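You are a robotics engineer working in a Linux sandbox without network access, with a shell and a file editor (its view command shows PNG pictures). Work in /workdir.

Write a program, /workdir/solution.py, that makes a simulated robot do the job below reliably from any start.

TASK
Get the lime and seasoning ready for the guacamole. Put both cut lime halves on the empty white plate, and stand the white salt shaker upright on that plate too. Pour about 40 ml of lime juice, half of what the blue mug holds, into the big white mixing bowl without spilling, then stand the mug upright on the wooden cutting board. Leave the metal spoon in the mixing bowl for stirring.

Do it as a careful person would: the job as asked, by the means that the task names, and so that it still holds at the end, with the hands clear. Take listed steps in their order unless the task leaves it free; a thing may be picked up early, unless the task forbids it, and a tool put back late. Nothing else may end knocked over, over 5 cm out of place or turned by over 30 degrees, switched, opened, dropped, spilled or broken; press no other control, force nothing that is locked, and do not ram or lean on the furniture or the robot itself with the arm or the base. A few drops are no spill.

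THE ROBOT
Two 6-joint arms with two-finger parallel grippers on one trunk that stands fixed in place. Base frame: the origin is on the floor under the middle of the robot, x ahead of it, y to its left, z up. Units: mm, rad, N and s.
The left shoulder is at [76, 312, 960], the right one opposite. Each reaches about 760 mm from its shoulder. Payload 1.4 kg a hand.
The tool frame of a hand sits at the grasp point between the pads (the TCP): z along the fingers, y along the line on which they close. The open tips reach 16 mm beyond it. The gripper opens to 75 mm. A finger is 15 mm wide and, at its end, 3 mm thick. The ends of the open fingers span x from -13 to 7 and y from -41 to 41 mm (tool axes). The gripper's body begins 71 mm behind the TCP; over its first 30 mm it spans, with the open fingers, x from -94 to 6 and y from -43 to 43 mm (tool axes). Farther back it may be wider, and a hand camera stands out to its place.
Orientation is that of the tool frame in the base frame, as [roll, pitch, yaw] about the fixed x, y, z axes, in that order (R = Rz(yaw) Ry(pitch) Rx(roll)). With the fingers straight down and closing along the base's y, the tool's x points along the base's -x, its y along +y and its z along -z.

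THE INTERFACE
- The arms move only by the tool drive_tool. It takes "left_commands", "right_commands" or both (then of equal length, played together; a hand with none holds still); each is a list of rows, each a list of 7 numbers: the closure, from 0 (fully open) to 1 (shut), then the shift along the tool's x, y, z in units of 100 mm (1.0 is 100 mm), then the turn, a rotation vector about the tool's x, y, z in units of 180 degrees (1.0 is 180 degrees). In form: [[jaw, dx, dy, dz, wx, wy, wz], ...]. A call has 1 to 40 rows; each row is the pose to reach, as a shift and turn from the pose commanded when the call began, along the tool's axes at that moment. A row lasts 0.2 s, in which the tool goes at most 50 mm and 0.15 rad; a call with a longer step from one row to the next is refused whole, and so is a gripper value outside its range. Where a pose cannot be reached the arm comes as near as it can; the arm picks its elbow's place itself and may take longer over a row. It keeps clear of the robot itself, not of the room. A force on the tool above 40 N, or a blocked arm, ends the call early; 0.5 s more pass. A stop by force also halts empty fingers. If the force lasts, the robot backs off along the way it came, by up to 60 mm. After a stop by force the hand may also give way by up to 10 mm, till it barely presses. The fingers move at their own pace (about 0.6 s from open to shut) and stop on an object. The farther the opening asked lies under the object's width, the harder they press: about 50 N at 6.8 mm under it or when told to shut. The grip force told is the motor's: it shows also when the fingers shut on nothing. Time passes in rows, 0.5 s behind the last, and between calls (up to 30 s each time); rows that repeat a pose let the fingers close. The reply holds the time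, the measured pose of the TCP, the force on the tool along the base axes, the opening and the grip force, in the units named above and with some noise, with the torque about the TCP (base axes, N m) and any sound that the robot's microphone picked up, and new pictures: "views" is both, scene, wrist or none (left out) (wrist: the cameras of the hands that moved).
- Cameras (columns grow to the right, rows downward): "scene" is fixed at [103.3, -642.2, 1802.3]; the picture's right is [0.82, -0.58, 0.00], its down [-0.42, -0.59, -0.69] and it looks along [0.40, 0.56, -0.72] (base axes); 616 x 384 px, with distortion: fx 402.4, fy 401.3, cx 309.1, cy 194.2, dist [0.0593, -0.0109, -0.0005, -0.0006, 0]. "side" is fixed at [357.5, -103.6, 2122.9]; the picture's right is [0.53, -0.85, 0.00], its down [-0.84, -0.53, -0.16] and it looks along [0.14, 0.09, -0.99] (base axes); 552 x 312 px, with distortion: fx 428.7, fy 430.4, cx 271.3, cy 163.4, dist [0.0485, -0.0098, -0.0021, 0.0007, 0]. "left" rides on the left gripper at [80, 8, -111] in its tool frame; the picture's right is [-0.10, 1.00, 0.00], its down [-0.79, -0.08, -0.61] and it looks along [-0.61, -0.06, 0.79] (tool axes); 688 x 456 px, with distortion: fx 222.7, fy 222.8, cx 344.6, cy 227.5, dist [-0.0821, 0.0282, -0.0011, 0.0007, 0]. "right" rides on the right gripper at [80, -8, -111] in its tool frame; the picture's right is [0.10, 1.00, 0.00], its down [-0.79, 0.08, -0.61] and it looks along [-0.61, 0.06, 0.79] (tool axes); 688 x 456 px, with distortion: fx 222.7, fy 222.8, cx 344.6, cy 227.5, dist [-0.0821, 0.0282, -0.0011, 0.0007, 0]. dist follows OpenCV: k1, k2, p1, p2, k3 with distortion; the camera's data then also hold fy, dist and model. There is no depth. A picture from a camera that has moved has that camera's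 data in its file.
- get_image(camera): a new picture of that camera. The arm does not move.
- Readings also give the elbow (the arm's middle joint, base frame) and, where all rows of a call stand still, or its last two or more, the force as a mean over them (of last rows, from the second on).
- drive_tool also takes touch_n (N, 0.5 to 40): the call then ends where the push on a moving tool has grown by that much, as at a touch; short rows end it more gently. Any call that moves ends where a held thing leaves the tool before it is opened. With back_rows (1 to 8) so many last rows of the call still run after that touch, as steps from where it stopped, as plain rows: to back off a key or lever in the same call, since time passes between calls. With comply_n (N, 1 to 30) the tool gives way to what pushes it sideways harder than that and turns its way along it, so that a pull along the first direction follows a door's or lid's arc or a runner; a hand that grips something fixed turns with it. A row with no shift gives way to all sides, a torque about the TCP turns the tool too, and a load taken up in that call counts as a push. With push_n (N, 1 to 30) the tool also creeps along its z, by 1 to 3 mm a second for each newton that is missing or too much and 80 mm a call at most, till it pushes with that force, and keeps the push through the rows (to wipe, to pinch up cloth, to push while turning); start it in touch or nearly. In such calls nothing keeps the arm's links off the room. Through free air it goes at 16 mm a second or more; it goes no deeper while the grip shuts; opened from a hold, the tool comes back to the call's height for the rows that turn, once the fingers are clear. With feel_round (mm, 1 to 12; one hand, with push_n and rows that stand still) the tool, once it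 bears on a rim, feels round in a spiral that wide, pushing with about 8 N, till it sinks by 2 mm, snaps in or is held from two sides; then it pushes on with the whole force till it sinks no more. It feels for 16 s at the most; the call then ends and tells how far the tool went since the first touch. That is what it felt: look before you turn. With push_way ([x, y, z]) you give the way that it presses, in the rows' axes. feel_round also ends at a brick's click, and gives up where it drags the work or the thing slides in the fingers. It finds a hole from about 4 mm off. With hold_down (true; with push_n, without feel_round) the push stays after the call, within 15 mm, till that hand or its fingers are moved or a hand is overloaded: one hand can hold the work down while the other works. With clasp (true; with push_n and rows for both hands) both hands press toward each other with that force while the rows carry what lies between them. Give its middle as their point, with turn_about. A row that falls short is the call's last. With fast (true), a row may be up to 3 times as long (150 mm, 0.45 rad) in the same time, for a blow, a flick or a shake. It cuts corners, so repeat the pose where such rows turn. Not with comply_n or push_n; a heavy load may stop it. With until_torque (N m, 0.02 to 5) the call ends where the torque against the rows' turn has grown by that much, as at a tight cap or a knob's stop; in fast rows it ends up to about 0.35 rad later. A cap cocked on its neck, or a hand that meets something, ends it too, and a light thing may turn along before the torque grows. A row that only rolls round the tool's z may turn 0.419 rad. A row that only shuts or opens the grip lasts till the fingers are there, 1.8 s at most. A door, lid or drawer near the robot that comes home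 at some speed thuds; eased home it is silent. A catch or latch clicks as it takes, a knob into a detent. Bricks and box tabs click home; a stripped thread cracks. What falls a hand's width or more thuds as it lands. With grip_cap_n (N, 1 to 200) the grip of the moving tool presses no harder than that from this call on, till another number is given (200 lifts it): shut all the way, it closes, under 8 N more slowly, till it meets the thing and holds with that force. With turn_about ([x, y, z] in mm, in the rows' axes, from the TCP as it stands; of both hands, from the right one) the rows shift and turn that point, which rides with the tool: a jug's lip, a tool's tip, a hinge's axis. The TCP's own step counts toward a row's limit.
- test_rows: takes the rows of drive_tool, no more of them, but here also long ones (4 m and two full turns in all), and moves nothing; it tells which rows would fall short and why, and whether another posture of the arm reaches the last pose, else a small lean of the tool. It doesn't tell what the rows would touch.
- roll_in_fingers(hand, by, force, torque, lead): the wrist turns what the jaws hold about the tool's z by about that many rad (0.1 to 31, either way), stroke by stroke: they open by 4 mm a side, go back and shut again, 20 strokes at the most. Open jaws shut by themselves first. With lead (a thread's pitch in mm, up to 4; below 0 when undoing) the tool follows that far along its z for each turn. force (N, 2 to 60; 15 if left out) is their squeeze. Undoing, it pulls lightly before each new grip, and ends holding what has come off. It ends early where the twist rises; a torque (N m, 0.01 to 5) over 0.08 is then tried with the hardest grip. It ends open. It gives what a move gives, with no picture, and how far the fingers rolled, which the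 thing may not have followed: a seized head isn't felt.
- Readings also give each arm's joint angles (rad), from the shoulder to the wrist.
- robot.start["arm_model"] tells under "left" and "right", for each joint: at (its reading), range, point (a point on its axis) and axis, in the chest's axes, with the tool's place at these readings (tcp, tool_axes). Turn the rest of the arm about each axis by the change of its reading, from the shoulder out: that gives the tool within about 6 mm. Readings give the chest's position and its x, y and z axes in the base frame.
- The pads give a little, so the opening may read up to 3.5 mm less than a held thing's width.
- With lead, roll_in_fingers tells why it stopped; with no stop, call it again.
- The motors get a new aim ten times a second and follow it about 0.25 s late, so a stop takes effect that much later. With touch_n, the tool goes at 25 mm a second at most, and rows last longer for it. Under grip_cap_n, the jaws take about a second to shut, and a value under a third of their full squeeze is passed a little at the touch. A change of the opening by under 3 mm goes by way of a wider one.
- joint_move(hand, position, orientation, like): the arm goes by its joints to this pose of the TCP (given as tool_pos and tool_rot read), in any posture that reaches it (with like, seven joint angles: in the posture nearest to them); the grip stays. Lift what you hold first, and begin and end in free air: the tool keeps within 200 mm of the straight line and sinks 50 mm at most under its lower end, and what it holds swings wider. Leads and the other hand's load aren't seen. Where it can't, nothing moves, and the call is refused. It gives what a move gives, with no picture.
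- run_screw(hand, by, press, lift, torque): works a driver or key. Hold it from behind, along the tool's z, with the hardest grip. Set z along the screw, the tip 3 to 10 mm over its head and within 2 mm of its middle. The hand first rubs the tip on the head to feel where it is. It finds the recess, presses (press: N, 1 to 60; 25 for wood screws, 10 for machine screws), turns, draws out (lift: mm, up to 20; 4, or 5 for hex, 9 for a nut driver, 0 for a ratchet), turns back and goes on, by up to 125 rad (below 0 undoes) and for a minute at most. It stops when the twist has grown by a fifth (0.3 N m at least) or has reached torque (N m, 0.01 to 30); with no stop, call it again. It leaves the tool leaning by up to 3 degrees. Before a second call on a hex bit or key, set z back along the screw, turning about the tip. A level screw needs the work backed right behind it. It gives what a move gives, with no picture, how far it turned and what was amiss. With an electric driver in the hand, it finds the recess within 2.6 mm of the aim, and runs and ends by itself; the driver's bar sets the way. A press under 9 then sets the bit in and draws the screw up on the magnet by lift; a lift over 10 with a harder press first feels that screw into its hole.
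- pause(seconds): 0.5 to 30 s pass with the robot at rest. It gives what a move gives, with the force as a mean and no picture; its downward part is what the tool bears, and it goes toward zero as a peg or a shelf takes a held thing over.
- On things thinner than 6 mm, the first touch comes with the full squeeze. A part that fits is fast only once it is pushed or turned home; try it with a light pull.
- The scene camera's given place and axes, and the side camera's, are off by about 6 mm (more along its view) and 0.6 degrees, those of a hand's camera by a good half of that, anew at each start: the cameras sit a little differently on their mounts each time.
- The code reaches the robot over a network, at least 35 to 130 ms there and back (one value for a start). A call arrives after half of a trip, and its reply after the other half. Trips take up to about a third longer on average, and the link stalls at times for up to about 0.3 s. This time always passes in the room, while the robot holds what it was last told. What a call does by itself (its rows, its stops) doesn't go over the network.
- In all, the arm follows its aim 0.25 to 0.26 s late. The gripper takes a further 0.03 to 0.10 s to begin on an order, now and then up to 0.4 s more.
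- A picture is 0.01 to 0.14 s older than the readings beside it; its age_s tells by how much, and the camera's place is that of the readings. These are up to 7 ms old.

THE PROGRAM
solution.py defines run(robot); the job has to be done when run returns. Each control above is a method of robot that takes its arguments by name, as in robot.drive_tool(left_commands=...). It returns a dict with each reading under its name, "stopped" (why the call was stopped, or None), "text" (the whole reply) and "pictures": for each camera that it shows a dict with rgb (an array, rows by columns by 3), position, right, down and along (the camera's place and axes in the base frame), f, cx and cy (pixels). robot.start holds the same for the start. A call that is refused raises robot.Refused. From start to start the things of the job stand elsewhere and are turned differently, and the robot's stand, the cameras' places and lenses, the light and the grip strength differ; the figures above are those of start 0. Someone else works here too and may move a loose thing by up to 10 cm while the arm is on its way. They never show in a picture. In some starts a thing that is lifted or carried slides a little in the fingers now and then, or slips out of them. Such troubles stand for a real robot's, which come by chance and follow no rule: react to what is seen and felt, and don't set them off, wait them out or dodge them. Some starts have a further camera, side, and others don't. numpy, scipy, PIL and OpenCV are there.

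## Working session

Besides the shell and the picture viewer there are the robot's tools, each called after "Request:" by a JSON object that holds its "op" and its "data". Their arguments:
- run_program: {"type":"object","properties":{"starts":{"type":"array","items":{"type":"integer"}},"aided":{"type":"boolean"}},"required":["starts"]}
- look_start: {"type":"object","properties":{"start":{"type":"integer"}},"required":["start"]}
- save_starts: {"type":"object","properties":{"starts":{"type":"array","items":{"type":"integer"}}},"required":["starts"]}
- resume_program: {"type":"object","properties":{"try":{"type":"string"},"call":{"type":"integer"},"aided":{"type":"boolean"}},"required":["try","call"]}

Start 0 reads:
t: 0.0
left_tool_pos: [238.9, 462.1, 1034.0]
left_tool_rot: [3.14, 0.01, -3.138]
left_force: [0.5, 0.4, 0.4]
left_torque: [-0.01, 0.02, 0.01]
left_width: 75.1
left_gripper_force: 0.1
left_joint angles: [-0.632, 0.023, 0.0, 1.585, 1.524, 1.566, -0.628]
left_elbow: [83.3, 314.2, 1223.7]
right_tool_pos: [305.9, -298.2, 884.0]
right_tool_rot: [3.135, 0.0, -3.135]
right_force: [0.5, 0.9, 1.0]
right_torque: [0.02, -0.01, -0.04]
right_width: 74.8
right_gripper_force: 0.2
right_joint angles: [0.003, 0.14, 0.0, 2.066, 0.935, 1.564, -0.005]
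right_elbow: [118.4, -296.3, 1219.5]
chest position: [-0.0, 0.1, 960.1]
chest axes: [[1.0, 0.0, 0.0], [0.0, 1.0, 0.0], [0.0, 0.0, 1.0]]
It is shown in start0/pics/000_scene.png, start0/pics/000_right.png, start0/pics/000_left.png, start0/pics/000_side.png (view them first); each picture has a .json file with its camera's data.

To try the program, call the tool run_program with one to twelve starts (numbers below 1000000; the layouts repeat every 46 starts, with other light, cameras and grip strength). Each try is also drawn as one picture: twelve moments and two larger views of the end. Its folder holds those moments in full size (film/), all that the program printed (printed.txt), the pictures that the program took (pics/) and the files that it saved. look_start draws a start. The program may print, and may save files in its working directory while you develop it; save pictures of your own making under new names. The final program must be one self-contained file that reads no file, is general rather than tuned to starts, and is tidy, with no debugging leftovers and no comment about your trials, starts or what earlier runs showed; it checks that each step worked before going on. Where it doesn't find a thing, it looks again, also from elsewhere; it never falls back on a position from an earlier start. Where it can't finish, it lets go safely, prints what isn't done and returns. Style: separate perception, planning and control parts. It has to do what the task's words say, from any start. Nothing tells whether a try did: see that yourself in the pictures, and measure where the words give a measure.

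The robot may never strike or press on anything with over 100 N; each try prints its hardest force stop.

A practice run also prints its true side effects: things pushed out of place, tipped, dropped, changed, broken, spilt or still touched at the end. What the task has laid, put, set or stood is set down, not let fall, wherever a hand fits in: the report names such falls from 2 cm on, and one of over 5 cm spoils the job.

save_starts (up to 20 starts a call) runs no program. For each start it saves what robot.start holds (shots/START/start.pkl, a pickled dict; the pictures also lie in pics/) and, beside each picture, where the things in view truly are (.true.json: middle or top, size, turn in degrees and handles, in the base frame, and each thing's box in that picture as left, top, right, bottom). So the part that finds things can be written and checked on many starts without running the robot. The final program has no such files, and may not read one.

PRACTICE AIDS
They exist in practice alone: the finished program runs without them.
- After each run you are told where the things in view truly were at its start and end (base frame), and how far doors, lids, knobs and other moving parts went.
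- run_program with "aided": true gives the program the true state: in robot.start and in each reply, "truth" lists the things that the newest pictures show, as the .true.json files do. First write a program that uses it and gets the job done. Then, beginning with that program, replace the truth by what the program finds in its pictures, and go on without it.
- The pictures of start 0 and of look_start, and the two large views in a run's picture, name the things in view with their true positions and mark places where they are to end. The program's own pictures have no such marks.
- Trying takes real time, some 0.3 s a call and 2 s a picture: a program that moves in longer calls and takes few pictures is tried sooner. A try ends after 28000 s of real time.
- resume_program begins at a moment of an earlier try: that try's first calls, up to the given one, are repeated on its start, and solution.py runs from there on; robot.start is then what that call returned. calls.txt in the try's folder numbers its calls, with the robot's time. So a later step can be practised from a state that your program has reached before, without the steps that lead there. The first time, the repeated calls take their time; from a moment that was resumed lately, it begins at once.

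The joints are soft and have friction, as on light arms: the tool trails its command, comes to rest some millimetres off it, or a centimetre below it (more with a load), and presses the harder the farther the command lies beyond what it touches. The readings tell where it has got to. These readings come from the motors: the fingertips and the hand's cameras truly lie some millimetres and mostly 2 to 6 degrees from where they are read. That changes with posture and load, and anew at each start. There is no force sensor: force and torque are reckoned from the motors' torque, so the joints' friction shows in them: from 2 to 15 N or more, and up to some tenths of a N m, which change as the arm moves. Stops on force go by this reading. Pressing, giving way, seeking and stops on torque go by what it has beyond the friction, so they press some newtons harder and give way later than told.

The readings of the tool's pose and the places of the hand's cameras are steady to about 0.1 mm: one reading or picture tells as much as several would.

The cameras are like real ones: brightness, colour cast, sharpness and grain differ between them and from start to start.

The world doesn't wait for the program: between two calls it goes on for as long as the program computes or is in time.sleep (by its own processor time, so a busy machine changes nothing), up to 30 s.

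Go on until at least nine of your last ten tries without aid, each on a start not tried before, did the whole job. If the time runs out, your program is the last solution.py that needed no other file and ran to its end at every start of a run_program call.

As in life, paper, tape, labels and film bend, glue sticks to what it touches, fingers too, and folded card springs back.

```bash
cd /workdir; ls -laR . | head -60; nproc; free -g; python3 -c "import numpy, scipy, cv2, PIL; print(numpy.__version__, scipy.__version__, cv2.__version__, PIL.__version__)"; python3 --version; pip list 2>/dev/null
```

```text
.:
total 16
drwxr-xr-x  4 agent agent 4096 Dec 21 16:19 .
drwxr-xr-x 22 root  root  4096 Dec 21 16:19 ..
drwxr-xr-x  2 agent agent 4096 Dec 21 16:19 pics
drwxr-xr-x  3 agent agent 4096 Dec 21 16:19 start0

./pics:
total 8
drwxr-xr-x 2 agent agent 4096 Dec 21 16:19 .
drwxr-xr-x 4 agent agent 4096 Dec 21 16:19 ..

./start0:
total 12
drwxr-xr-x 3 agent agent 4096 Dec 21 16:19 .
drwxr-xr-x 4 agent agent 4096 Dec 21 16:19 ..
drwxr-xr-x 2 agent agent 4096 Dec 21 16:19 pics

./start0/pics:
total 1424
drwxr-xr-x 2 agent agent   4096 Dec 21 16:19 .
drwxr-xr-x 3 agent agent   4096 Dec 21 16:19 ..
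-rw-r--r-- 1 agent agent    276 Jan  1  1970 000_left.json
-rw-r--r-- 1 agent agent 399305 Jan  1  1970 000_left.png
-rw-r--r-- 1 agent agent    274 Jan  1  1970 000_right.json
-rw-r--r-- 1 agent agent 385278 Jan  1  1970 000_right.png
-rw-r--r-- 1 agent agent    274 Jan  1  1970 000_scene.json
-rw-r--r-- 1 agent agent 368060 Jan  1  1970 000_scene.png
-rw-r--r-- 1 agent agent    274 Jan  1  1970 000_side.json
-rw-r--r-- 1 agent agent 271538 Jan  1  1970 000_side.png
2
               total        used        free      shared  buff/cache   available
Mem:               3           0           3           0           0           3
Swap:              0           0           0
2.3.5 1.16.1 4.12.0 12.3.0
Python 3.13.15
```

View /workdir/start0/pics/000_scene.png

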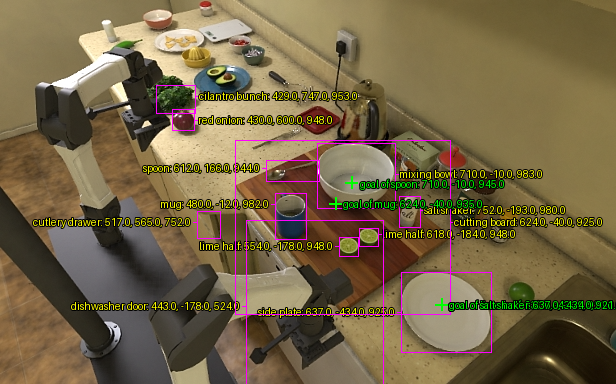

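View /workdir/start0/pics/000_right.png

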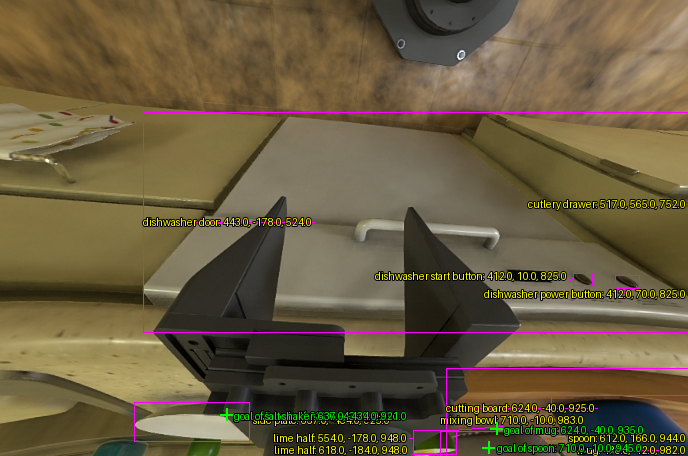

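View /workdir/start0/pics/000_left.png

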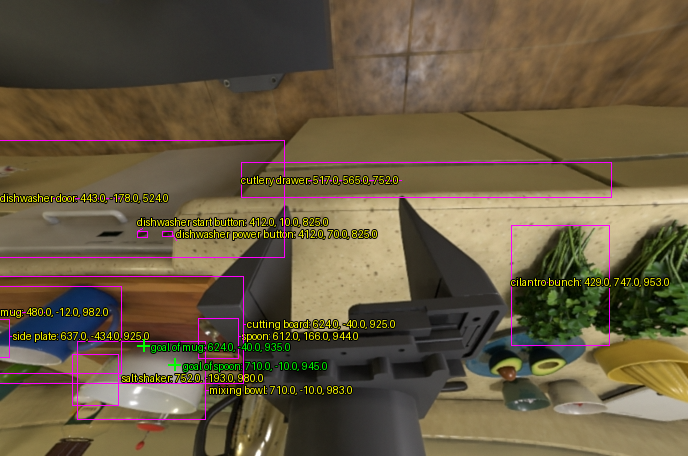

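View /workdir/start0/pics/000_side.png

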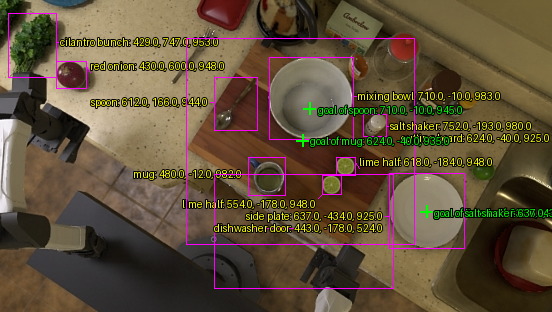

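Request:
{"op": "save_starts", "data": {"starts": [0,1,2,3,4,5,6,7,8,9,10,11,12,13,14,15,16,17,18,19]}}

```text
shots/0: start.pkl, pics/000_scene.true.json, pics/000_right.true.json, pics/000_left.true.json, pics/000_side.true.json
shots/1: start.pkl, pics/000_scene.true.json, pics/000_right.true.json, pics/000_left.true.json, pics/000_side.true.json
shots/2: start.pkl, pics/000_scene.true.json, pics/000_right.true.json, pics/000_left.true.json, pics/000_side.true.json
shots/3: start.pkl, pics/000_scene.true.json, pics/000_right.true.json, pics/000_left.true.json, pics/000_side.true.json
shots/4: start.pkl, pics/000_scene.true.json, pics/000_right.true.json, pics/000_left.true.json, pics/000_side.true.json
shots/5: start.pkl, pics/000_scene.true.json, pics/000_right.true.json, pics/000_left.true.json, pics/000_side.true.json
shots/6: start.pkl, pics/000_scene.true.json, pics/000_right.true.json, pics/000_left.true.json, pics/000_side.true.json
shots/7: start.pkl, pics/000_scene.true.json, pics/000_right.true.json, pics/000_left.true.json, pics/000_side.true.json
shots/8: start.pkl, pics/000_scene.true.json, pics/000_right.true.json, pics/000_left.true.json, pics/000_side.true.json
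shots/9: start.pkl, pics/000_scene.true.json, pics/000_right.true.json, pics/000_left.true.json, pics/000_side.true.json
shots/10: start.pkl, pics/000_scene.true.json, pics/000_right.true.json, pics/000_left.true.json, pics/000_side.true.json
shots/11: start.pkl, pics/000_scene.true.json, pics/000_right.true.json, pics/000_left.true.json, pics/000_side.true.json
shots/12: start.pkl, pics/000_scene.true.json, pics/000_right.true.json, pics/000_left.true.json, pics/000_side.true.json
shots/13: start.pkl, pics/000_scene.true.json, pics/000_right.true.json, pics/000_left.true.json, pics/000_side.true.json
shots/14: start.pkl, pics/000_scene.true.json, pics/000_right.true.json, pics/000_left.true.json, pics/000_side.true.json
shots/15: start.pkl, pics/000_scene.true.json, pics/000_right.true.json, pics/000_left.true.json, pics/000_side.true.json
shots/16: start.pkl, pics/000_scene.true.json, pics/000_right.true.json, pics/000_left.true.json, pics/000_side.true.json
shots/17: start.pkl, pics/000_scene.true.json, pics/000_right.true.json, pics/000_left.true.json, pics/000_side.true.json
shots/18: start.pkl, pics/000_scene.true.json, pics/000_right.true.json, pics/000_left.true.json, pics/000_side.true.json
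shots/19: start.pkl, pics/000_scene.true.json, pics/000_right.true.json, pics/000_left.true.json, pics/000_side.true.json
```

```bash
cd /workdir; cat start0/pics/*.json; ls -R shots | head -40
```

```text
{"position": [157.3, 469.1, 1144.6], "right": [0.0928, 0.9957, 0.0029], "down": [0.7801, -0.0745, 0.6213], "along": [0.6187, -0.0555, -0.7836], "f": 222.7, "cx": 344.6, "cy": 227.5, "fy": 222.8, "dist": [-0.0821, 0.0282, -0.0011, 0.0007, 0], "model": "radial", "age_s": 0.038}{"position": [226.2, -308.7, 995.0], "right": [-0.1061, 0.9943, 0.0068], "down": [0.7853, 0.0796, 0.614], "along": [0.6099, 0.0705, -0.7893], "f": 222.7, "cx": 344.6, "cy": 227.5, "fy": 222.8, "dist": [-0.0821, 0.0282, -0.0011, 0.0007, 0], "model": "radial", "age_s": 0.036}{"position": [103.3, -642.2, 1802.3], "right": [0.8155, -0.5788, 0.0], "down": [-0.4183, -0.5893, -0.6911], "along": [0.4, 0.5636, -0.7227], "f": 402.4, "cx": 309.1, "cy": 194.2, "fy": 401.3, "dist": [0.0593, -0.0109, -0.0005, -0.0006, 0], "model": "radial", "age_s": 0.083}{"position": [357.5, -103.6, 2122.9], "right": [0.5325, -0.8464, 0.0], "down": [-0.8355, -0.5256, -0.1606], "along": [0.136, 0.0855, -0.987], "f": 428.7, "cx": 271.3, "cy": 163.4, "fy": 430.4, "dist": [0.0485, -0.0098, -0.0021, 0.0007, 0], "model": "radial", "age_s": 0.043}shots:
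0
1
10
11
12
13
14
15
16
17
18
19
2
3
4
5
6
7
8
9

shots/0:
pics
start.pkl

shots/0/pics:
000_left.json
000_left.png
000_left.true.json
000_right.json
000_right.png
000_right.true.json
000_scene.json
000_scene.png
000_scene.true.json
000_side.json
000_side.png
000_side.true.json
```

Request:
{"op": "save_starts", "data": {"starts": [20,21,22,23,24,25,26,27,28,29,30,31,32,33,34,35,36,37,38,39]}}

```text
shots/20: start.pkl, pics/000_scene.true.json, pics/000_right.true.json, pics/000_left.true.json, pics/000_side.true.json
shots/21: start.pkl, pics/000_scene.true.json, pics/000_right.true.json, pics/000_left.true.json, pics/000_side.true.json
shots/22: start.pkl, pics/000_scene.true.json, pics/000_right.true.json, pics/000_left.true.json, pics/000_side.true.json
shots/23: start.pkl, pics/000_scene.true.json, pics/000_right.true.json, pics/000_left.true.json, pics/000_side.true.json
shots/24: start.pkl, pics/000_scene.true.json, pics/000_right.true.json, pics/000_left.true.json, pics/000_side.true.json
shots/25: start.pkl, pics/000_scene.true.json, pics/000_right.true.json, pics/000_left.true.json, pics/000_side.true.json
shots/26: start.pkl, pics/000_scene.true.json, pics/000_right.true.json, pics/000_left.true.json, pics/000_side.true.json
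shots/27: start.pkl, pics/000_scene.true.json, pics/000_right.true.json, pics/000_left.true.json, pics/000_side.true.json
shots/28: start.pkl, pics/000_scene.true.json, pics/000_right.true.json, pics/000_left.true.json, pics/000_side.true.json
shots/29: start.pkl, pics/000_scene.true.json, pics/000_right.true.json, pics/000_left.true.json, pics/000_side.true.json
shots/30: start.pkl, pics/000_scene.true.json, pics/000_right.true.json, pics/000_left.true.json, pics/000_side.true.json
shots/31: start.pkl, pics/000_scene.true.json, pics/000_right.true.json, pics/000_left.true.json, pics/000_side.true.json
shots/32: start.pkl, pics/000_scene.true.json, pics/000_right.true.json, pics/000_left.true.json, pics/000_side.true.json
shots/33: start.pkl, pics/000_scene.true.json, pics/000_right.true.json, pics/000_left.true.json, pics/000_side.true.json
shots/34: start.pkl, pics/000_scene.true.json, pics/000_right.true.json, pics/000_left.true.json, pics/000_side.true.json
shots/35: start.pkl, pics/000_scene.true.json, pics/000_right.true.json, pics/000_left.true.json, pics/000_side.true.json
shots/36: start.pkl, pics/000_scene.true.json, pics/000_right.true.json, pics/000_left.true.json, pics/000_side.true.json
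shots/37: start.pkl, pics/000_scene.true.json, pics/000_right.true.json, pics/000_left.true.json, pics/000_side.true.json
shots/38: start.pkl, pics/000_scene.true.json, pics/000_right.true.json, pics/000_left.true.json, pics/000_side.true.json
shots/39: start.pkl, pics/000_scene.true.json, pics/000_right.true.json, pics/000_left.true.json, pics/000_side.true.json
```

```bash
cd /workdir; cat shots/0/pics/000_scene.true.json; echo; python3 -c "
import pickle, numpy as np
s=pickle.load(open('shots/0/start.pkl','rb'))
for k,v in s.items():
    if k=='pictures':
        for c,p in v.items(): print(c,{a:(b.shape if hasattr(b,'shape') and b.ndim==3 else b) for a,b in p.items()})
    else: print(k,repr(v))
"
```

```text
{"time_s": 0.0, "things": [{"name": "lime half", "centre": [618.0, -184.0, 948.0], "size": [51.0, 51.0, 27.0], "yaw": -180.0, "tilt": 0, "foot_top_z": [935.0, 962.0], "box": [359, 228, 378, 246]}, {"name": "side plate", "top": [637.0, -434.0, 921.0], "size": [117.0, 117.0], "yaw": -87.0}, {"name": "lime half", "centre": [554.0, -178.0, 948.0], "size": [51.0, 51.0, 27.0], "yaw": -140.0, "tilt": 0, "foot_top_z": [935.0, 962.0], "box": [339, 237, 358, 256]}, {"name": "salt shaker", "centre": [752.0, -193.0, 980.0], "size": [40.0, 40.0, 91.0], "yaw": -82.0, "tilt": 0, "foot_top_z": [935.0, 1026.0], "box": [399, 196, 420, 227]}, {"name": "mug", "centre": [480.0, -12.0, 982.0], "size": [116.0, 78.0, 95.0], "yaw": 75.0, "tilt": 0, "foot_top_z": [935.0, 1030.0], "handles": [[494.0, 40.0, 990.0]], "box": [275, 193, 306, 239]}, {"name": "mixing bowl", "centre": [710.0, -10.0, 983.0], "size": [220.0, 220.0, 96.0], "yaw": 180.0, "tilt": 0, "foot_top_z": [935.0, 1031.0], "box": [317, 143, 395, 208]}, {"name": "cutting board", "top": [624.0, -40.0, 935.0], "size": [340.0, 480.0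], "yaw": 180.0}, {"name": "spoon", "centre": [612.0, 166.0, 944.0], "size": [189.0, 39.0, 18.0], "yaw": 176.0, "tilt": 0, "foot_top_z": [935.0, 953.0], "handles": [[638.0, 164.0, 943.0]], "box": [266, 160, 319, 181]}, {"name": "red onion", "centre": [430.0, 600.0, 948.0], "size": [75.0, 75.0, 65.0], "yaw": 180.0, "tilt": 0, "foot_top_z": [915.0, 980.0], "box": [172, 109, 194, 130]}, {"name": "dishwasher start button", "centre": [412.0, 10.0, 825.0], "handles": [[410.0, 10.0, 825.0]], "moves": "slides", "axis": [1.0, 0.0, 0.0], "now": -0.0, "shut_open": [0.0, 2.0]}, {"name": "side plate", "centre": [637.0, -434.0, 925.0], "size": [200.0, 197.0, 20.0], "yaw": -87.0, "tilt": 0, "foot_top_z": [915.0, 935.0], "box": [401, 272, 491, 352]}, {"name": "cilantro bunch", "centre": [429.0, 747.0, 953.0], "size": [202.0, 56.0, 75.0], "yaw": 180.0, "tilt": 0, "foot_top_z": [915.0, 990.0], "box": [156, 85, 195, 113]}, {"name": "dishwasher power button", "centre": [412.0, 70.0, 825.0], "handles": [[410.0, 70.0, 825.0]], "moves": "slides", "axis": [1.0, 0.0, 0.0], "now": -0.0, "shut_open": [0.0, 2.0]}, {"name": "dishwasher door", "centre": [443.0, -178.0, 524.0], "handles": [[391.0, -178.0, 770.0]], "moves": "turns", "axis": [0.0, -1.0, 0.0], "pivot": [445.0, -178.0, 150.0], "now": -0.0, "shut_open": [0.0, 88.0], "box": [246, 220, 383, 389]}, {"name": "cutlery drawer", "centre": [517.0, 565.0, 752.0], "handles": [[348.0, 565.0, 703.0]], "moves": "slides", "axis": [-1.0, 0.0, 0.0], "now": 0.0, "shut_open": [0.0, 360.0], "box": [197, 211, 220, 238]}, {"name": "cutting board", "centre": [624.0, -40.0, 925.0], "size": [377.0, 515.0, 20.0], "yaw": -179.0, "tilt": 0, "foot_top_z": [915.0, 935.0], "box": [235, 140, 450, 314]}]}
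stopped None
text 't: 0.0\nleft_tool_pos: [238.9, 462.1, 1034.0]\nleft_tool_rot: [3.14, 0.01, -3.138]\nleft_force: [0.5, 0.4, 0.4]\nleft_torque: [-0.01, 0.02, 0.01]\nleft_width: 75.1\nleft_gripper_force: 0.1\nleft_joint angles: [-0.632, 0.023, 0.0, 1.585, 1.524, 1.566, -0.628]\nleft_elbow: [83.3, 314.2, 1223.7]\nright_tool_pos: [305.9, -298.2, 884.0]\nright_tool_rot: [3.135, 0.0, -3.135]\nright_force: [0.5, 0.9, 1.0]\nright_torque: [0.02, -0.01, -0.04]\nright_width: 74.8\nright_gripper_force: 0.2\nright_joint angles: [0.003, 0.14, 0.0, 2.066, 0.935, 1.564, -0.005]\nright_elbow: [118.4, -296.3, 1219.5]\nchest position: [-0.0, 0.1, 960.1]\nchest axes: [[1.0, 0.0, 0.0], [0.0, 1.0, 0.0], [0.0, 0.0, 1.0]]'
t 0.0
left_tool_pos [238.9, 462.1, 1034.0]
left_tool_rot [3.14, 0.01, -3.138]
left_force [0.5, 0.4, 0.4]
left_torque [-0.01, 0.02, 0.01]
left_width 75.1
left_gripper_force 0.1
left_joint angles [-0.632, 0.023, 0.0, 1.585, 1.524, 1.566, -0.628]
left_elbow [83.3, 314.2, 1223.7]
right_tool_pos [305.9, -298.2, 884.0]
right_tool_rot [3.135, 0.0, -3.135]
right_force [0.5, 0.9, 1.0]
right_torque [0.02, -0.01, -0.04]
right_width 74.8
right_gripper_force 0.2
right_joint angles [0.003, 0.14, 0.0, 2.066, 0.935, 1.564, -0.005]
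right_elbow [118.4, -296.3, 1219.5]
chest position [-0.0, 0.1, 960.1]
chest axes [[1.0, 0.0, 0.0], [0.0, 1.0, 0.0], [0.0, 0.0, 1.0]]
scene {'position': array([ 103.3, -642.2, 1802.3]), 'right': array([ 0.8155, -0.5788,  0.    ]), 'down': array([-0.4183, -0.5893, -0.6911]), 'along': array([ 0.4   ,  0.5636, -0.7227]), 'f': 402.4, 'cx': 309.1, 'cy': 194.2, 'fy': 401.3, 'dist': array([ 0.0593, -0.0109, -0.0005, -0.0006,  0.    ]), 'model': 'radial', 'age_s': 0.083, 'rgb': (384, 616, 3)}
right {'position': array([ 226.2, -308.7,  995. ]), 'right': array([-0.1061,  0.9943,  0.0068]), 'down': array([0.7853, 0.0796, 0.614 ]), 'along': array([ 0.6099,  0.0705, -0.7893]), 'f': 222.7, 'cx': 344.6, 'cy': 227.5, 'fy': 222.8, 'dist': array([-0.0821,  0.0282, -0.0011,  0.0007,  0.    ]), 'model': 'radial', 'age_s': 0.036, 'rgb': (456, 688, 3)}
left {'position': array([ 157.3,  469.1, 1144.6]), 'right': array([0.0928, 0.9957, 0.0029]), 'down': array([ 0.7801, -0.0745,  0.6213]), 'along': array([ 0.6187, -0.0555, -0.7836]), 'f': 222.7, 'cx': 344.6, 'cy': 227.5, 'fy': 222.8, 'dist': array([-0.0821,  0.0282, -0.0011,  0.0007,  0.    ]), 'model': 'radial', 'age_s': 0.038, 'rgb': (456, 688, 3)}
side {'position': array([ 357.5, -103.6, 2122.9]), 'right': array([ 0.5325, -0.8464,  0.    ]), 'down': array([-0.8355, -0.5256, -0.1606]), 'along': array([ 0.136 ,  0.0855, -0.987 ]), 'f': 428.7, 'cx': 271.3, 'cy': 163.4, 'fy': 430.4, 'dist': array([ 0.0485, -0.0098, -0.0021,  0.0007,  0.    ]), 'model': 'radial', 'age_s': 0.043, 'rgb': (312, 552, 3)}
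arm_model {'left': {'at': [-0.63198, 0.02339, 0.0, 1.58406, 1.52437, 1.56591, -0.62814], 'range': [[-2.58309, 3.01942], [-1.53589, 2.05949], [0.0, 0.0], [0.03491, 3.05433], [-1.53589, 1.53589], [0.03491, 3.10669], [-2.05949, 2.05949]], 'point': [[60.0, 300.0, -40.9], [76.2, 311.8, 0.0], [76.2, 311.8, 0.0], [81.1, 315.4, 263.9], [280.4, 461.3, 314.9], [312.9, 485.1, 241.3], [281.4, 461.9, 205.7]], 'axis': [[0.0, 0.0, -1.0], [-0.5907, 0.8069, 0.0], [0.0, 0.0, 0.0], [-0.5907, 0.8069, 0.0], [-0.5907, 0.8069, 0.0], [0.8069, 0.5907, 0.0099], [-0.0108, -0.002, 0.9999]], 'slides': [False, False, False, False, False, False, False], 'tcp': [238.8, 462.0, 74.2], 'tool_axes': [[-0.9999, -0.0037, -0.0108], [-0.0037, 1.0, 0.0019], [0.0108, 0.002, -0.9999]]}, 'right': {'at': [0.00279, 0.14032, 0.0, 2.06577, 0.9348, 1.56364, -0.00506], 'range': [[-2.58309, 3.01942], [-1.53589, 2.05949], [0.0, 0.0], [0.03491, 3.05433], [-1.53589, 1.53589], [0.03491, 3.10669], [-2.05949, 2.05949]], 'point': [[60.0, -300.0, -40.9], [80.0, -299.9, 0.0], [80.0, -299.9, 0.0], [116.9, -299.8, 261.4], [349.7, -299.2, 164.3], [389.3, -299.1, 90.3], [349.8, -298.9, 55.0]], 'axis': [[0.0, 0.0, 1.0], [-0.0028, 1.0, 0.0], [0.0, 0.0, 0.0], [-0.0028, 1.0, 0.0], [-0.0028, 1.0, 0.0], [-1.0, -0.0028, -0.0008], [0.0008, 0.0071, -1.0]], 'slides': [False, False, False, False, False, False, False], 'tcp': [305.9, -298.4, -76.0], 'tool_axes': [[-1.0, -0.0078, -0.0008], [-0.0078, 0.9999, 0.0071], [0.0008, 0.0071, -1.0]]}}
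```

Request:
{"op": "save_starts", "data": {"starts": [40,41,42,43,44,45,46,47,48,49,50,51,52,53,54,55,56,57,58,59]}}

```text
shots/40: start.pkl, pics/000_scene.true.json, pics/000_right.true.json, pics/000_left.true.json, pics/000_side.true.json
shots/41: start.pkl, pics/000_scene.true.json, pics/000_right.true.json, pics/000_left.true.json, pics/000_side.true.json
shots/42: start.pkl, pics/000_scene.true.json, pics/000_right.true.json, pics/000_left.true.json, pics/000_side.true.json
shots/43: start.pkl, pics/000_scene.true.json, pics/000_right.true.json, pics/000_left.true.json, pics/000_side.true.json
shots/44: start.pkl, pics/000_scene.true.json, pics/000_right.true.json, pics/000_left.true.json, pics/000_side.true.json
shots/45: start.pkl, pics/000_scene.true.json, pics/000_right.true.json, pics/000_left.true.json, pics/000_side.true.json
shots/46: start.pkl, pics/000_scene.true.json, pics/000_right.true.json, pics/000_left.true.json, pics/000_side.true.json
shots/47: start.pkl, pics/000_scene.true.json, pics/000_right.true.json, pics/000_left.true.json, pics/000_side.true.json
shots/48: start.pkl, pics/000_scene.true.json, pics/000_right.true.json, pics/000_left.true.json, pics/000_side.true.json
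shots/49: start.pkl, pics/000_scene.true.json, pics/000_right.true.json, pics/000_left.true.json, pics/000_side.true.json
shots/50: start.pkl, pics/000_scene.true.json, pics/000_right.true.json, pics/000_left.true.json, pics/000_side.true.json
shots/51: start.pkl, pics/000_scene.true.json, pics/000_right.true.json, pics/000_left.true.json, pics/000_side.true.json
shots/52: start.pkl, pics/000_scene.true.json, pics/000_right.true.json, pics/000_left.true.json, pics/000_side.true.json
shots/53: start.pkl, pics/000_scene.true.json, pics/000_right.true.json, pics/000_left.true.json, pics/000_side.true.json
shots/54: start.pkl, pics/000_scene.true.json, pics/000_right.true.json, pics/000_left.true.json, pics/000_side.true.json
shots/55: start.pkl, pics/000_scene.true.json, pics/000_right.true.json, pics/000_left.true.json, pics/000_side.true.json
shots/56: start.pkl, pics/000_scene.true.json, pics/000_right.true.json, pics/000_left.true.json, pics/000_side.true.json
shots/57: start.pkl, pics/000_scene.true.json, pics/000_right.true.json, pics/000_left.true.json, pics/000_side.true.json
shots/58: start.pkl, pics/000_scene.true.json, pics/000_right.true.json, pics/000_left.true.json, pics/000_side.true.json
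shots/59: start.pkl, pics/000_scene.true.json, pics/000_right.true.json, pics/000_left.true.json, pics/000_side.true.json
```

```bash
cd /workdir; mkdir -p dev; cat > dev/summ.py <<'E'
import json,pickle,glob,numpy as np,os
for s in range(60):
    if not os.path.exists(f'shots/{s}'): continue
    T={}
    allt=[]
    for f in glob.glob(f'shots/{s}/pics/*.true.json'):
        for t in json.load(open(f))['things']:
            if 'centre' in t:
                k=(t['name'],tuple(t['centre']))
                T[k]=t
    st=pickle.load(open(f'shots/{s}/start.pkl','rb'))
    o=[]
    for (n,c),t in sorted(T.items()):
        if n in('mug','lime half','salt shaker','mixing bowl','spoon','side plate','cutting board'):
            o.append(f"{n.split()[0][:5]} {int(c[0])},{int(c[1])},{int(c[2])}@{int(t['yaw'])}")
    print(s,'side' in st['pictures'],' | '.join(o))
E
python3 dev/summ.py
```

```text
0 True cutti 624,-40,925@-179 | lime 554,-178,948@-140 | lime 618,-184,948@-180 | mixin 710,-10,983@180 | mug 480,-12,982@75 | salt 752,-193,980@-82 | side 637,-434,925@-87 | spoon 612,166,944@176
1 True lime 554,-78,948@-140 | lime 618,-84,948@-180 | mixin 710,90,983@180 | mug 519,41,982@6 | salt 729,-73,980@83 | side 612,-315,925@0 | spoon 513,215,944@-63
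2 True cutti 624,-40,925@-179 | lime 554,-178,948@-140 | lime 618,-184,948@-180 | mixin 710,-10,983@180 | mug 482,20,982@86 | salt 763,-191,980@-93 | side 639,-423,925@-177 | spoon 573,190,944@4
3 True cutti 624,-40,925@-179 | lime 554,-178,948@-140 | lime 618,-184,948@-180 | mixin 710,-10,983@180 | mug 485,-2,982@108 | salt 779,-247,980@169 | side 638,-461,925@166 | spoon 604,183,944@-179
4 True cutti 674,210,925@-179 | lime 604,72,948@-140 | lime 668,66,948@-180 | mixin 760,240,983@180 | mug 565,265,982@-69 | salt 771,16,980@96 | side 647,-195,925@-91 | spoon 633,431,944@-11
5 True cutti 624,-40,925@-179 | lime 554,-178,948@-140 | lime 618,-184,948@-180 | mixin 710,-10,983@180 | mug 522,-30,982@180 | salt 713,-223,980@85 | side 670,-415,925@-180 | spoon 507,128,944@-55
6 True cutti 624,-40,925@-179 | lime 554,-178,948@-140 | lime 618,-184,948@-180 | mixin 710,-10,983@180 | mug 502,-19,982@140 | salt 681,-206,980@-172 | side 670,-415,925@-180 | spoon 542,185,944@-9
7 True cutti 624,-40,925@-179 | lime 554,-178,948@-140 | lime 618,-184,948@-180 | mixin 710,-10,983@180 | mug 489,7,982@-78 | salt 765,-167,980@5 | side 663,-428,925@-88 | spoon 570,168,944@159
8 True cutti 624,-40,925@-179 | lime 554,-178,948@-140 | lime 618,-184,948@-180 | mixin 710,-10,983@180 | mug 489,-24,982@178 | salt 783,-206,980@88 | side 585,-456,925@-70 | spoon 589,175,944@157
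9 True cutti 624,10,925@-179 | lime 554,-128,948@-140 | lime 618,-134,948@-180 | mixin 710,40,983@180 | mug 479,39,982@-7 | salt 710,-225,980@-12 | side 611,-427,925@91 | spoon 633,237,944@10
10 True cutti 624,10,925@-179 | lime 554,-128,948@-140 | lime 618,-134,948@-180 | mixin 710,40,983@180 | mug 486,19,982@180 | salt 739,-185,980@-100 | side 610,-379,925@177 | spoon 533,241,944@5
11 True lime 604,-128,948@-140 | lime 668,-134,948@-180 | mixin 760,40,983@180 | mug 526,36,982@-71 | salt 803,-161,980@6 | side 687,-404,925@166 | spoon 696,240,944@-177
12 True cutti 624,-40,925@-179 | lime 554,-178,948@-140 | lime 618,-184,948@-180 | mixin 710,-10,983@180 | mug 492,14,982@103 | salt 769,-241,980@-177 | side 610,-444,925@67 | spoon 658,185,944@5
13 True cutti 624,-40,925@-179 | lime 554,-178,948@-140 | lime 618,-184,948@-180 | mixin 710,-10,983@180 | mug 536,21,982@102 | salt 728,-250,980@-174 | side 670,-415,925@-180 | spoon 607,168,944@-170
14 True cutti 624,-40,925@-179 | lime 554,-178,948@-140 | lime 618,-184,948@-180 | mixin 710,-10,983@180 | mug 521,-3,982@81 | salt 640,-274,980@-79 | side 576,-464,925@-170 | spoon 661,194,944@-173
15 True cutti 574,210,925@-179 | lime 504,72,948@-140 | lime 568,66,948@-180 | mixin 660,240,983@180 | mug 454,272,982@-94 | salt 674,96,980@-177 | side 577,-173,925@-91 | spoon 471,451,944@180
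16 True cutti 624,-40,925@-179 | lime 554,-178,948@-140 | lime 618,-184,948@-180 | mixin 710,-10,983@180 | mug 484,3,982@-110 | salt 714,-267,980@-11 | side 639,-463,925@99 | spoon 630,160,944@0
17 True cutti 624,-40,925@-179 | lime 554,-178,948@-140 | lime 618,-184,948@-180 | mixin 710,-10,983@180 | mug 527,-22,982@-98 | salt 693,-184,980@4 | side 610,-422,925@-90 | spoon 660,176,944@-174
18 True cutti 574,310,925@-179 | lime 504,172,948@-140 | lime 568,166,948@-180 | mixin 660,340,983@180 | mug 439,294,982@68 | salt 635,130,980@-95 | side 620,-65,925@-180 | spoon 503,475,944@-88
19 True cutti 624,-40,925@-179 | lime 554,-178,948@-140 | lime 618,-184,948@-180 | mixin 710,-10,983@180 | mug 541,24,982@-83 | salt 670,-257,980@-171 | side 602,-428,925@-2 | spoon 583,154,944@-168
20 True cutti 674,-90,925@-179 | lime 604,-228,948@-140 | lime 668,-234,948@-180 | mixin 760,-60,983@180 | mug 567,-54,982@117 | salt 752,-228,980@-5 | side 661,-490,925@1 | spoon 660,115,944@-168
21 True cutti 624,-40,925@-179 | lime 554,-178,948@-140 | lime 618,-184,948@-180 | mixin 710,-10,983@180 | mug 482,-5,982@-100 | salt 771,-158,980@-82 | side 664,-440,925@-85 | spoon 544,186,944@1
22 True cutti 574,310,925@-179 | lime 504,172,948@-140 | lime 568,166,948@-180 | mixin 660,340,983@180 | mug 445,322,982@131 | salt 655,88,980@-12 | side 606,-105,925@100 | spoon 610,505,944@-5
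23 True lime 504,-28,948@-140 | lime 568,-34,948@-180 | mixin 660,140,983@180 | mug 470,177,982@120 | salt 632,-34,980@-11 | side 587,-291,925@-6 | spoon 517,337,944@3
24 True lime 554,-78,948@-140 | lime 618,-84,948@-180 | mixin 710,90,983@180 | mug 473,135,982@74 | salt 748,-63,980@5 | side 621,-319,925@178 | spoon 633,285,944@-16
25 True cutti 624,-40,925@-179 | lime 554,-178,948@-140 | lime 618,-184,948@-180 | mixin 710,-10,983@180 | mug 525,-55,982@-2 | salt 754,-191,980@167 | side 608,-438,925@-91 | spoon 567,173,944@-161
26 True cutti 524,460,925@-179 | lime 454,322,948@-140 | lime 518,316,948@-180 | mixin 610,490,983@180 | mug 378,479,982@-87 | salt 596,280,980@4 | side 561,28,925@-5 | spoon 467,654,944@172
27 True cutti 624,260,925@-179 | lime 554,122,948@-140 | lime 618,116,948@-180 | mixin 710,290,983@180 | mug 492,294,982@-109 | salt 684,119,980@-90 | side 570,-151,925@153 | spoon 599,454,944@-1
28 True cutti 624,-40,925@-179 | lime 554,-178,948@-140 | lime 618,-184,948@-180 | mixin 710,-10,983@180 | mug 486,-26,982@-68 | salt 729,-163,980@90 | side 618,-456,925@-160 | spoon 560,181,944@-174
29 True cutti 624,-40,925@-179 | lime 554,-178,948@-140 | lime 618,-184,948@-180 | mixin 710,-10,983@180 | mug 524,-43,982@-111 | salt 694,-154,980@-95 | side 625,-442,925@157 | spoon 622,179,944@159
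30 True cutti 624,-40,925@-179 | lime 554,-178,948@-140 | lime 618,-184,948@-180 | mixin 710,-10,983@180 | mug 513,45,982@-32 | salt 774,-184,980@-87 | side 556,-429,925@-87 | spoon 600,180,944@-165
31 True cutti 624,-40,925@-179 | lime 554,-178,948@-140 | lime 618,-184,948@-180 | mixin 710,-10,983@180 | mug 474,38,982@95 | salt 668,-273,980@-81 | side 659,-414,925@90 | spoon 570,160,944@-16
32 True lime 604,-128,948@-140 | lime 668,-134,948@-180 | mixin 760,40,983@180 | mug 583,46,982@-106 | salt 669,-211,980@-102 | side 692,-383,925@-12 | spoon 671,212,944@168
33 True cutti 624,-40,925@-179 | lime 554,-178,948@-140 | lime 618,-184,948@-180 | mixin 710,-10,983@180 | mug 507,-32,982@-83 | salt 798,-174,980@-179 | side 621,-448,925@-16 | spoon 547,158,944@-165
34 True lime 554,-78,948@-140 | lime 618,-84,948@-180 | mixin 710,90,983@180 | mug 506,158,982@125 | salt 712,-119,980@-102 | side 670,-315,925@-180 | spoon 630,260,944@0
35 True cutti 624,260,925@-179 | lime 554,122,948@-140 | lime 618,116,948@-180 | mixin 710,290,983@180 | mug 515,220,982@177 | salt 724,115,980@168 | side 607,-152,925@68 | spoon 489,419,944@-51
36 True cutti 574,310,925@-179 | lime 504,172,948@-140 | lime 568,166,948@-180 | mixin 660,340,983@180 | mug 437,405,982@-161 | salt 741,163,980@-99 | side 514,-100,925@90 | spoon 611,520,944@-4
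37 True cutti 624,160,925@-179 | lime 554,22,948@-140 | lime 618,16,948@-180 | mixin 710,190,983@180 | mug 509,228,982@165 | salt 697,32,980@-85 | side 670,-215,925@-180 | spoon 633,378,944@16
38 True cutti 624,-40,925@-179 | lime 554,-178,948@-140 | lime 618,-184,948@-180 | mixin 710,-10,983@180 | mug 512,48,982@-159 | salt 782,-159,980@82 | side 670,-415,925@-180 | spoon 583,161,944@179
39 True lime 554,-78,948@-140 | lime 618,-84,948@-180 | mixin 710,90,983@180 | mug 509,122,982@-135 | salt 606,-156,980@77 | side 593,-326,925@-176 | spoon 609,293,944@-1
40 True cutti 524,160,925@-179 | lime 454,22,948@-140 | lime 518,16,948@-180 | mixin 610,190,983@180 | mug 374,161,982@93 | salt 595,42,980@3 | side 570,-215,925@-180 | spoon 544,365,944@-18
41 True lime 554,-78,948@-140 | lime 618,-84,948@-180 | mixin 710,90,983@180 | mug 516,119,982@-79 | salt 711,-128,980@-98 | side 611,-350,925@-11 | spoon 562,295,944@-4
42 True cutti 624,-40,925@-179 | lime 554,-178,948@-140 | lime 618,-184,948@-180 | mixin 710,-10,983@180 | mug 490,34,982@45 | salt 717,-162,980@94 | side 656,-456,925@177 | spoon 585,191,944@-6
43 True cutti 574,210,925@-179 | lime 504,72,948@-140 | lime 568,66,948@-180 | mixin 660,240,983@180 | mug 445,302,982@-94 | salt 715,66,980@-96 | side 592,-189,925@-100 | spoon 579,426,944@-167
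44 True cutti 624,10,925@-179 | lime 554,-128,948@-140 | lime 618,-134,948@-180 | mixin 710,40,983@180 | mug 508,77,982@-92 | salt 715,-133,980@-173 | side 650,-411,925@-95 | spoon 633,218,944@-179
45 True cutti 624,10,925@-179 | lime 554,-128,948@-140 | lime 618,-134,948@-180 | mixin 710,40,983@180 | mug 509,33,982@136 | salt 736,-161,980@-99 | side 609,-415,925@-77 | spoon 654,209,944@-171
46 True cutti 624,-40,925@-179 | lime 554,-178,948@-140 | lime 618,-184,948@-180 | mixin 710,-10,983@180 | mug 480,-12,982@75 | salt 752,-193,980@-82 | side 637,-434,925@-87 | spoon 612,166,944@176
47 True lime 554,-78,948@-140 | lime 618,-84,948@-180 | mixin 710,90,983@180 | mug 519,41,982@6 | salt 729,-73,980@83 | side 612,-315,925@0 | spoon 513,215,944@-63
48 True cutti 624,-40,925@-179 | lime 554,-178,948@-140 | lime 618,-184,948@-180 | mixin 710,-10,983@180 | mug 482,20,982@86 | salt 763,-191,980@-93 | side 639,-423,925@-177 | spoon 573,190,944@4
49 True cutti 624,-40,925@-179 | lime 554,-178,948@-140 | lime 618,-184,948@-180 | mixin 710,-10,983@180 | mug 485,-2,982@108 | salt 779,-247,980@169 | side 638,-461,925@166 | spoon 604,183,944@-179
50 True cutti 674,210,925@-179 | lime 604,72,948@-140 | lime 668,66,948@-180 | mixin 760,240,983@180 | mug 565,265,982@-69 | salt 771,16,980@96 | side 647,-195,925@-91 | spoon 633,431,944@-11
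51 True cutti 624,-40,925@-179 | lime 554,-178,948@-140 | lime 618,-184,948@-180 | mixin 710,-10,983@180 | mug 522,-30,982@180 | salt 713,-223,980@85 | side 670,-415,925@-180 | spoon 507,128,944@-55
52 True cutti 624,-40,925@-179 | lime 554,-178,948@-140 | lime 618,-184,948@-180 | mixin 710,-10,983@180 | mug 502,-19,982@140 | salt 681,-206,980@-172 | side 670,-415,925@-180 | spoon 542,185,944@-9
53 True cutti 624,-40,925@-179 | lime 554,-178,948@-140 | lime 618,-184,948@-180 | mixin 710,-10,983@180 | mug 489,7,982@-78 | salt 765,-167,980@5 | side 663,-428,925@-88 | spoon 570,168,944@159
54 True cutti 624,-40,925@-179 | lime 554,-178,948@-140 | lime 618,-184,948@-180 | mixin 710,-10,983@180 | mug 489,-24,982@178 | salt 783,-206,980@88 | side 585,-456,925@-70 | spoon 589,175,944@157
55 True cutti 624,10,925@-179 | lime 554,-128,948@-140 | lime 618,-134,948@-180 | mixin 710,40,983@180 | mug 479,39,982@-7 | salt 710,-225,980@-12 | side 611,-427,925@91 | spoon 633,237,944@10
56 True cutti 624,10,925@-179 | lime 554,-128,948@-140 | lime 618,-134,948@-180 | mixin 710,40,983@180 | mug 486,19,982@180 | salt 739,-185,980@-100 | side 610,-379,925@177 | spoon 533,241,944@5
57 True lime 604,-128,948@-140 | lime 668,-134,948@-180 | mixin 760,40,983@180 | mug 526,36,982@-71 | salt 803,-161,980@6 | side 687,-404,925@166 | spoon 696,240,944@-177
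58 True cutti 624,-40,925@-179 | lime 554,-178,948@-140 | lime 618,-184,948@-180 | mixin 710,-10,983@180 | mug 492,14,982@103 | salt 769,-241,980@-177 | side 610,-444,925@67 | spoon 658,185,944@5
59 True cutti 624,-40,925@-179 | lime 554,-178,948@-140 | lime 618,-184,948@-180 | mixin 710,-10,983@180 | mug 536,21,982@102 | salt 728,-250,980@-174 | side 670,-415,925@-180 | spoon 607,168,944@-170
```

```bash
cd /workdir; cat > dev/mont.py <<'E'
import sys,cv2,numpy as np
def mont(files,cols,scale=1,out='dev/m.png',labels=None):
    ims=[cv2.imread(f) if isinstance(f,str) else f for f in files]
    ims=[cv2.resize(i,None,fx=scale,fy=scale,interpolation=cv2.INTER_CUBIC if scale>1 else cv2.INTER_AREA) for i in ims]
    h=max(i.shape[0] for i in ims);w=max(i.shape[1] for i in ims)
    rows=(len(ims)+cols-1)//cols
    M=np.zeros((rows*h,cols*w,3),np.uint8)
    for k,i in enumerate(ims):
        r,c=divmod(k,cols);M[r*h:r*h+i.shape[0],c*w:c*w+i.shape[1]]=i
        lab=labels[k] if labels else (files[k][-28:] if isinstance(files[k],str) else '')
        cv2.putText(M,str(lab),(c*w+3,r*h+14),0,0.45,(0,255,255),1)
    cv2.imwrite(out,M)
if __name__=='__main__':
    mont(sys.argv[4:],int(sys.argv[2]),float(sys.argv[3]),sys.argv[1])
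E
python3 dev/mont.py dev/m.png 3 1 shots/{0,1,4,9,15,18,26,36,40}/pics/000_scene.png;python3 dev/mont.py dev/m2.png 1 2.5 shots/0/pics/000_scene.png; python3 dev/mont.py dev/m3.png 3 1 shots/{0,1,4,9,15,18,26,36,40}/pics/000_side.png
```

```text
(no output)
```

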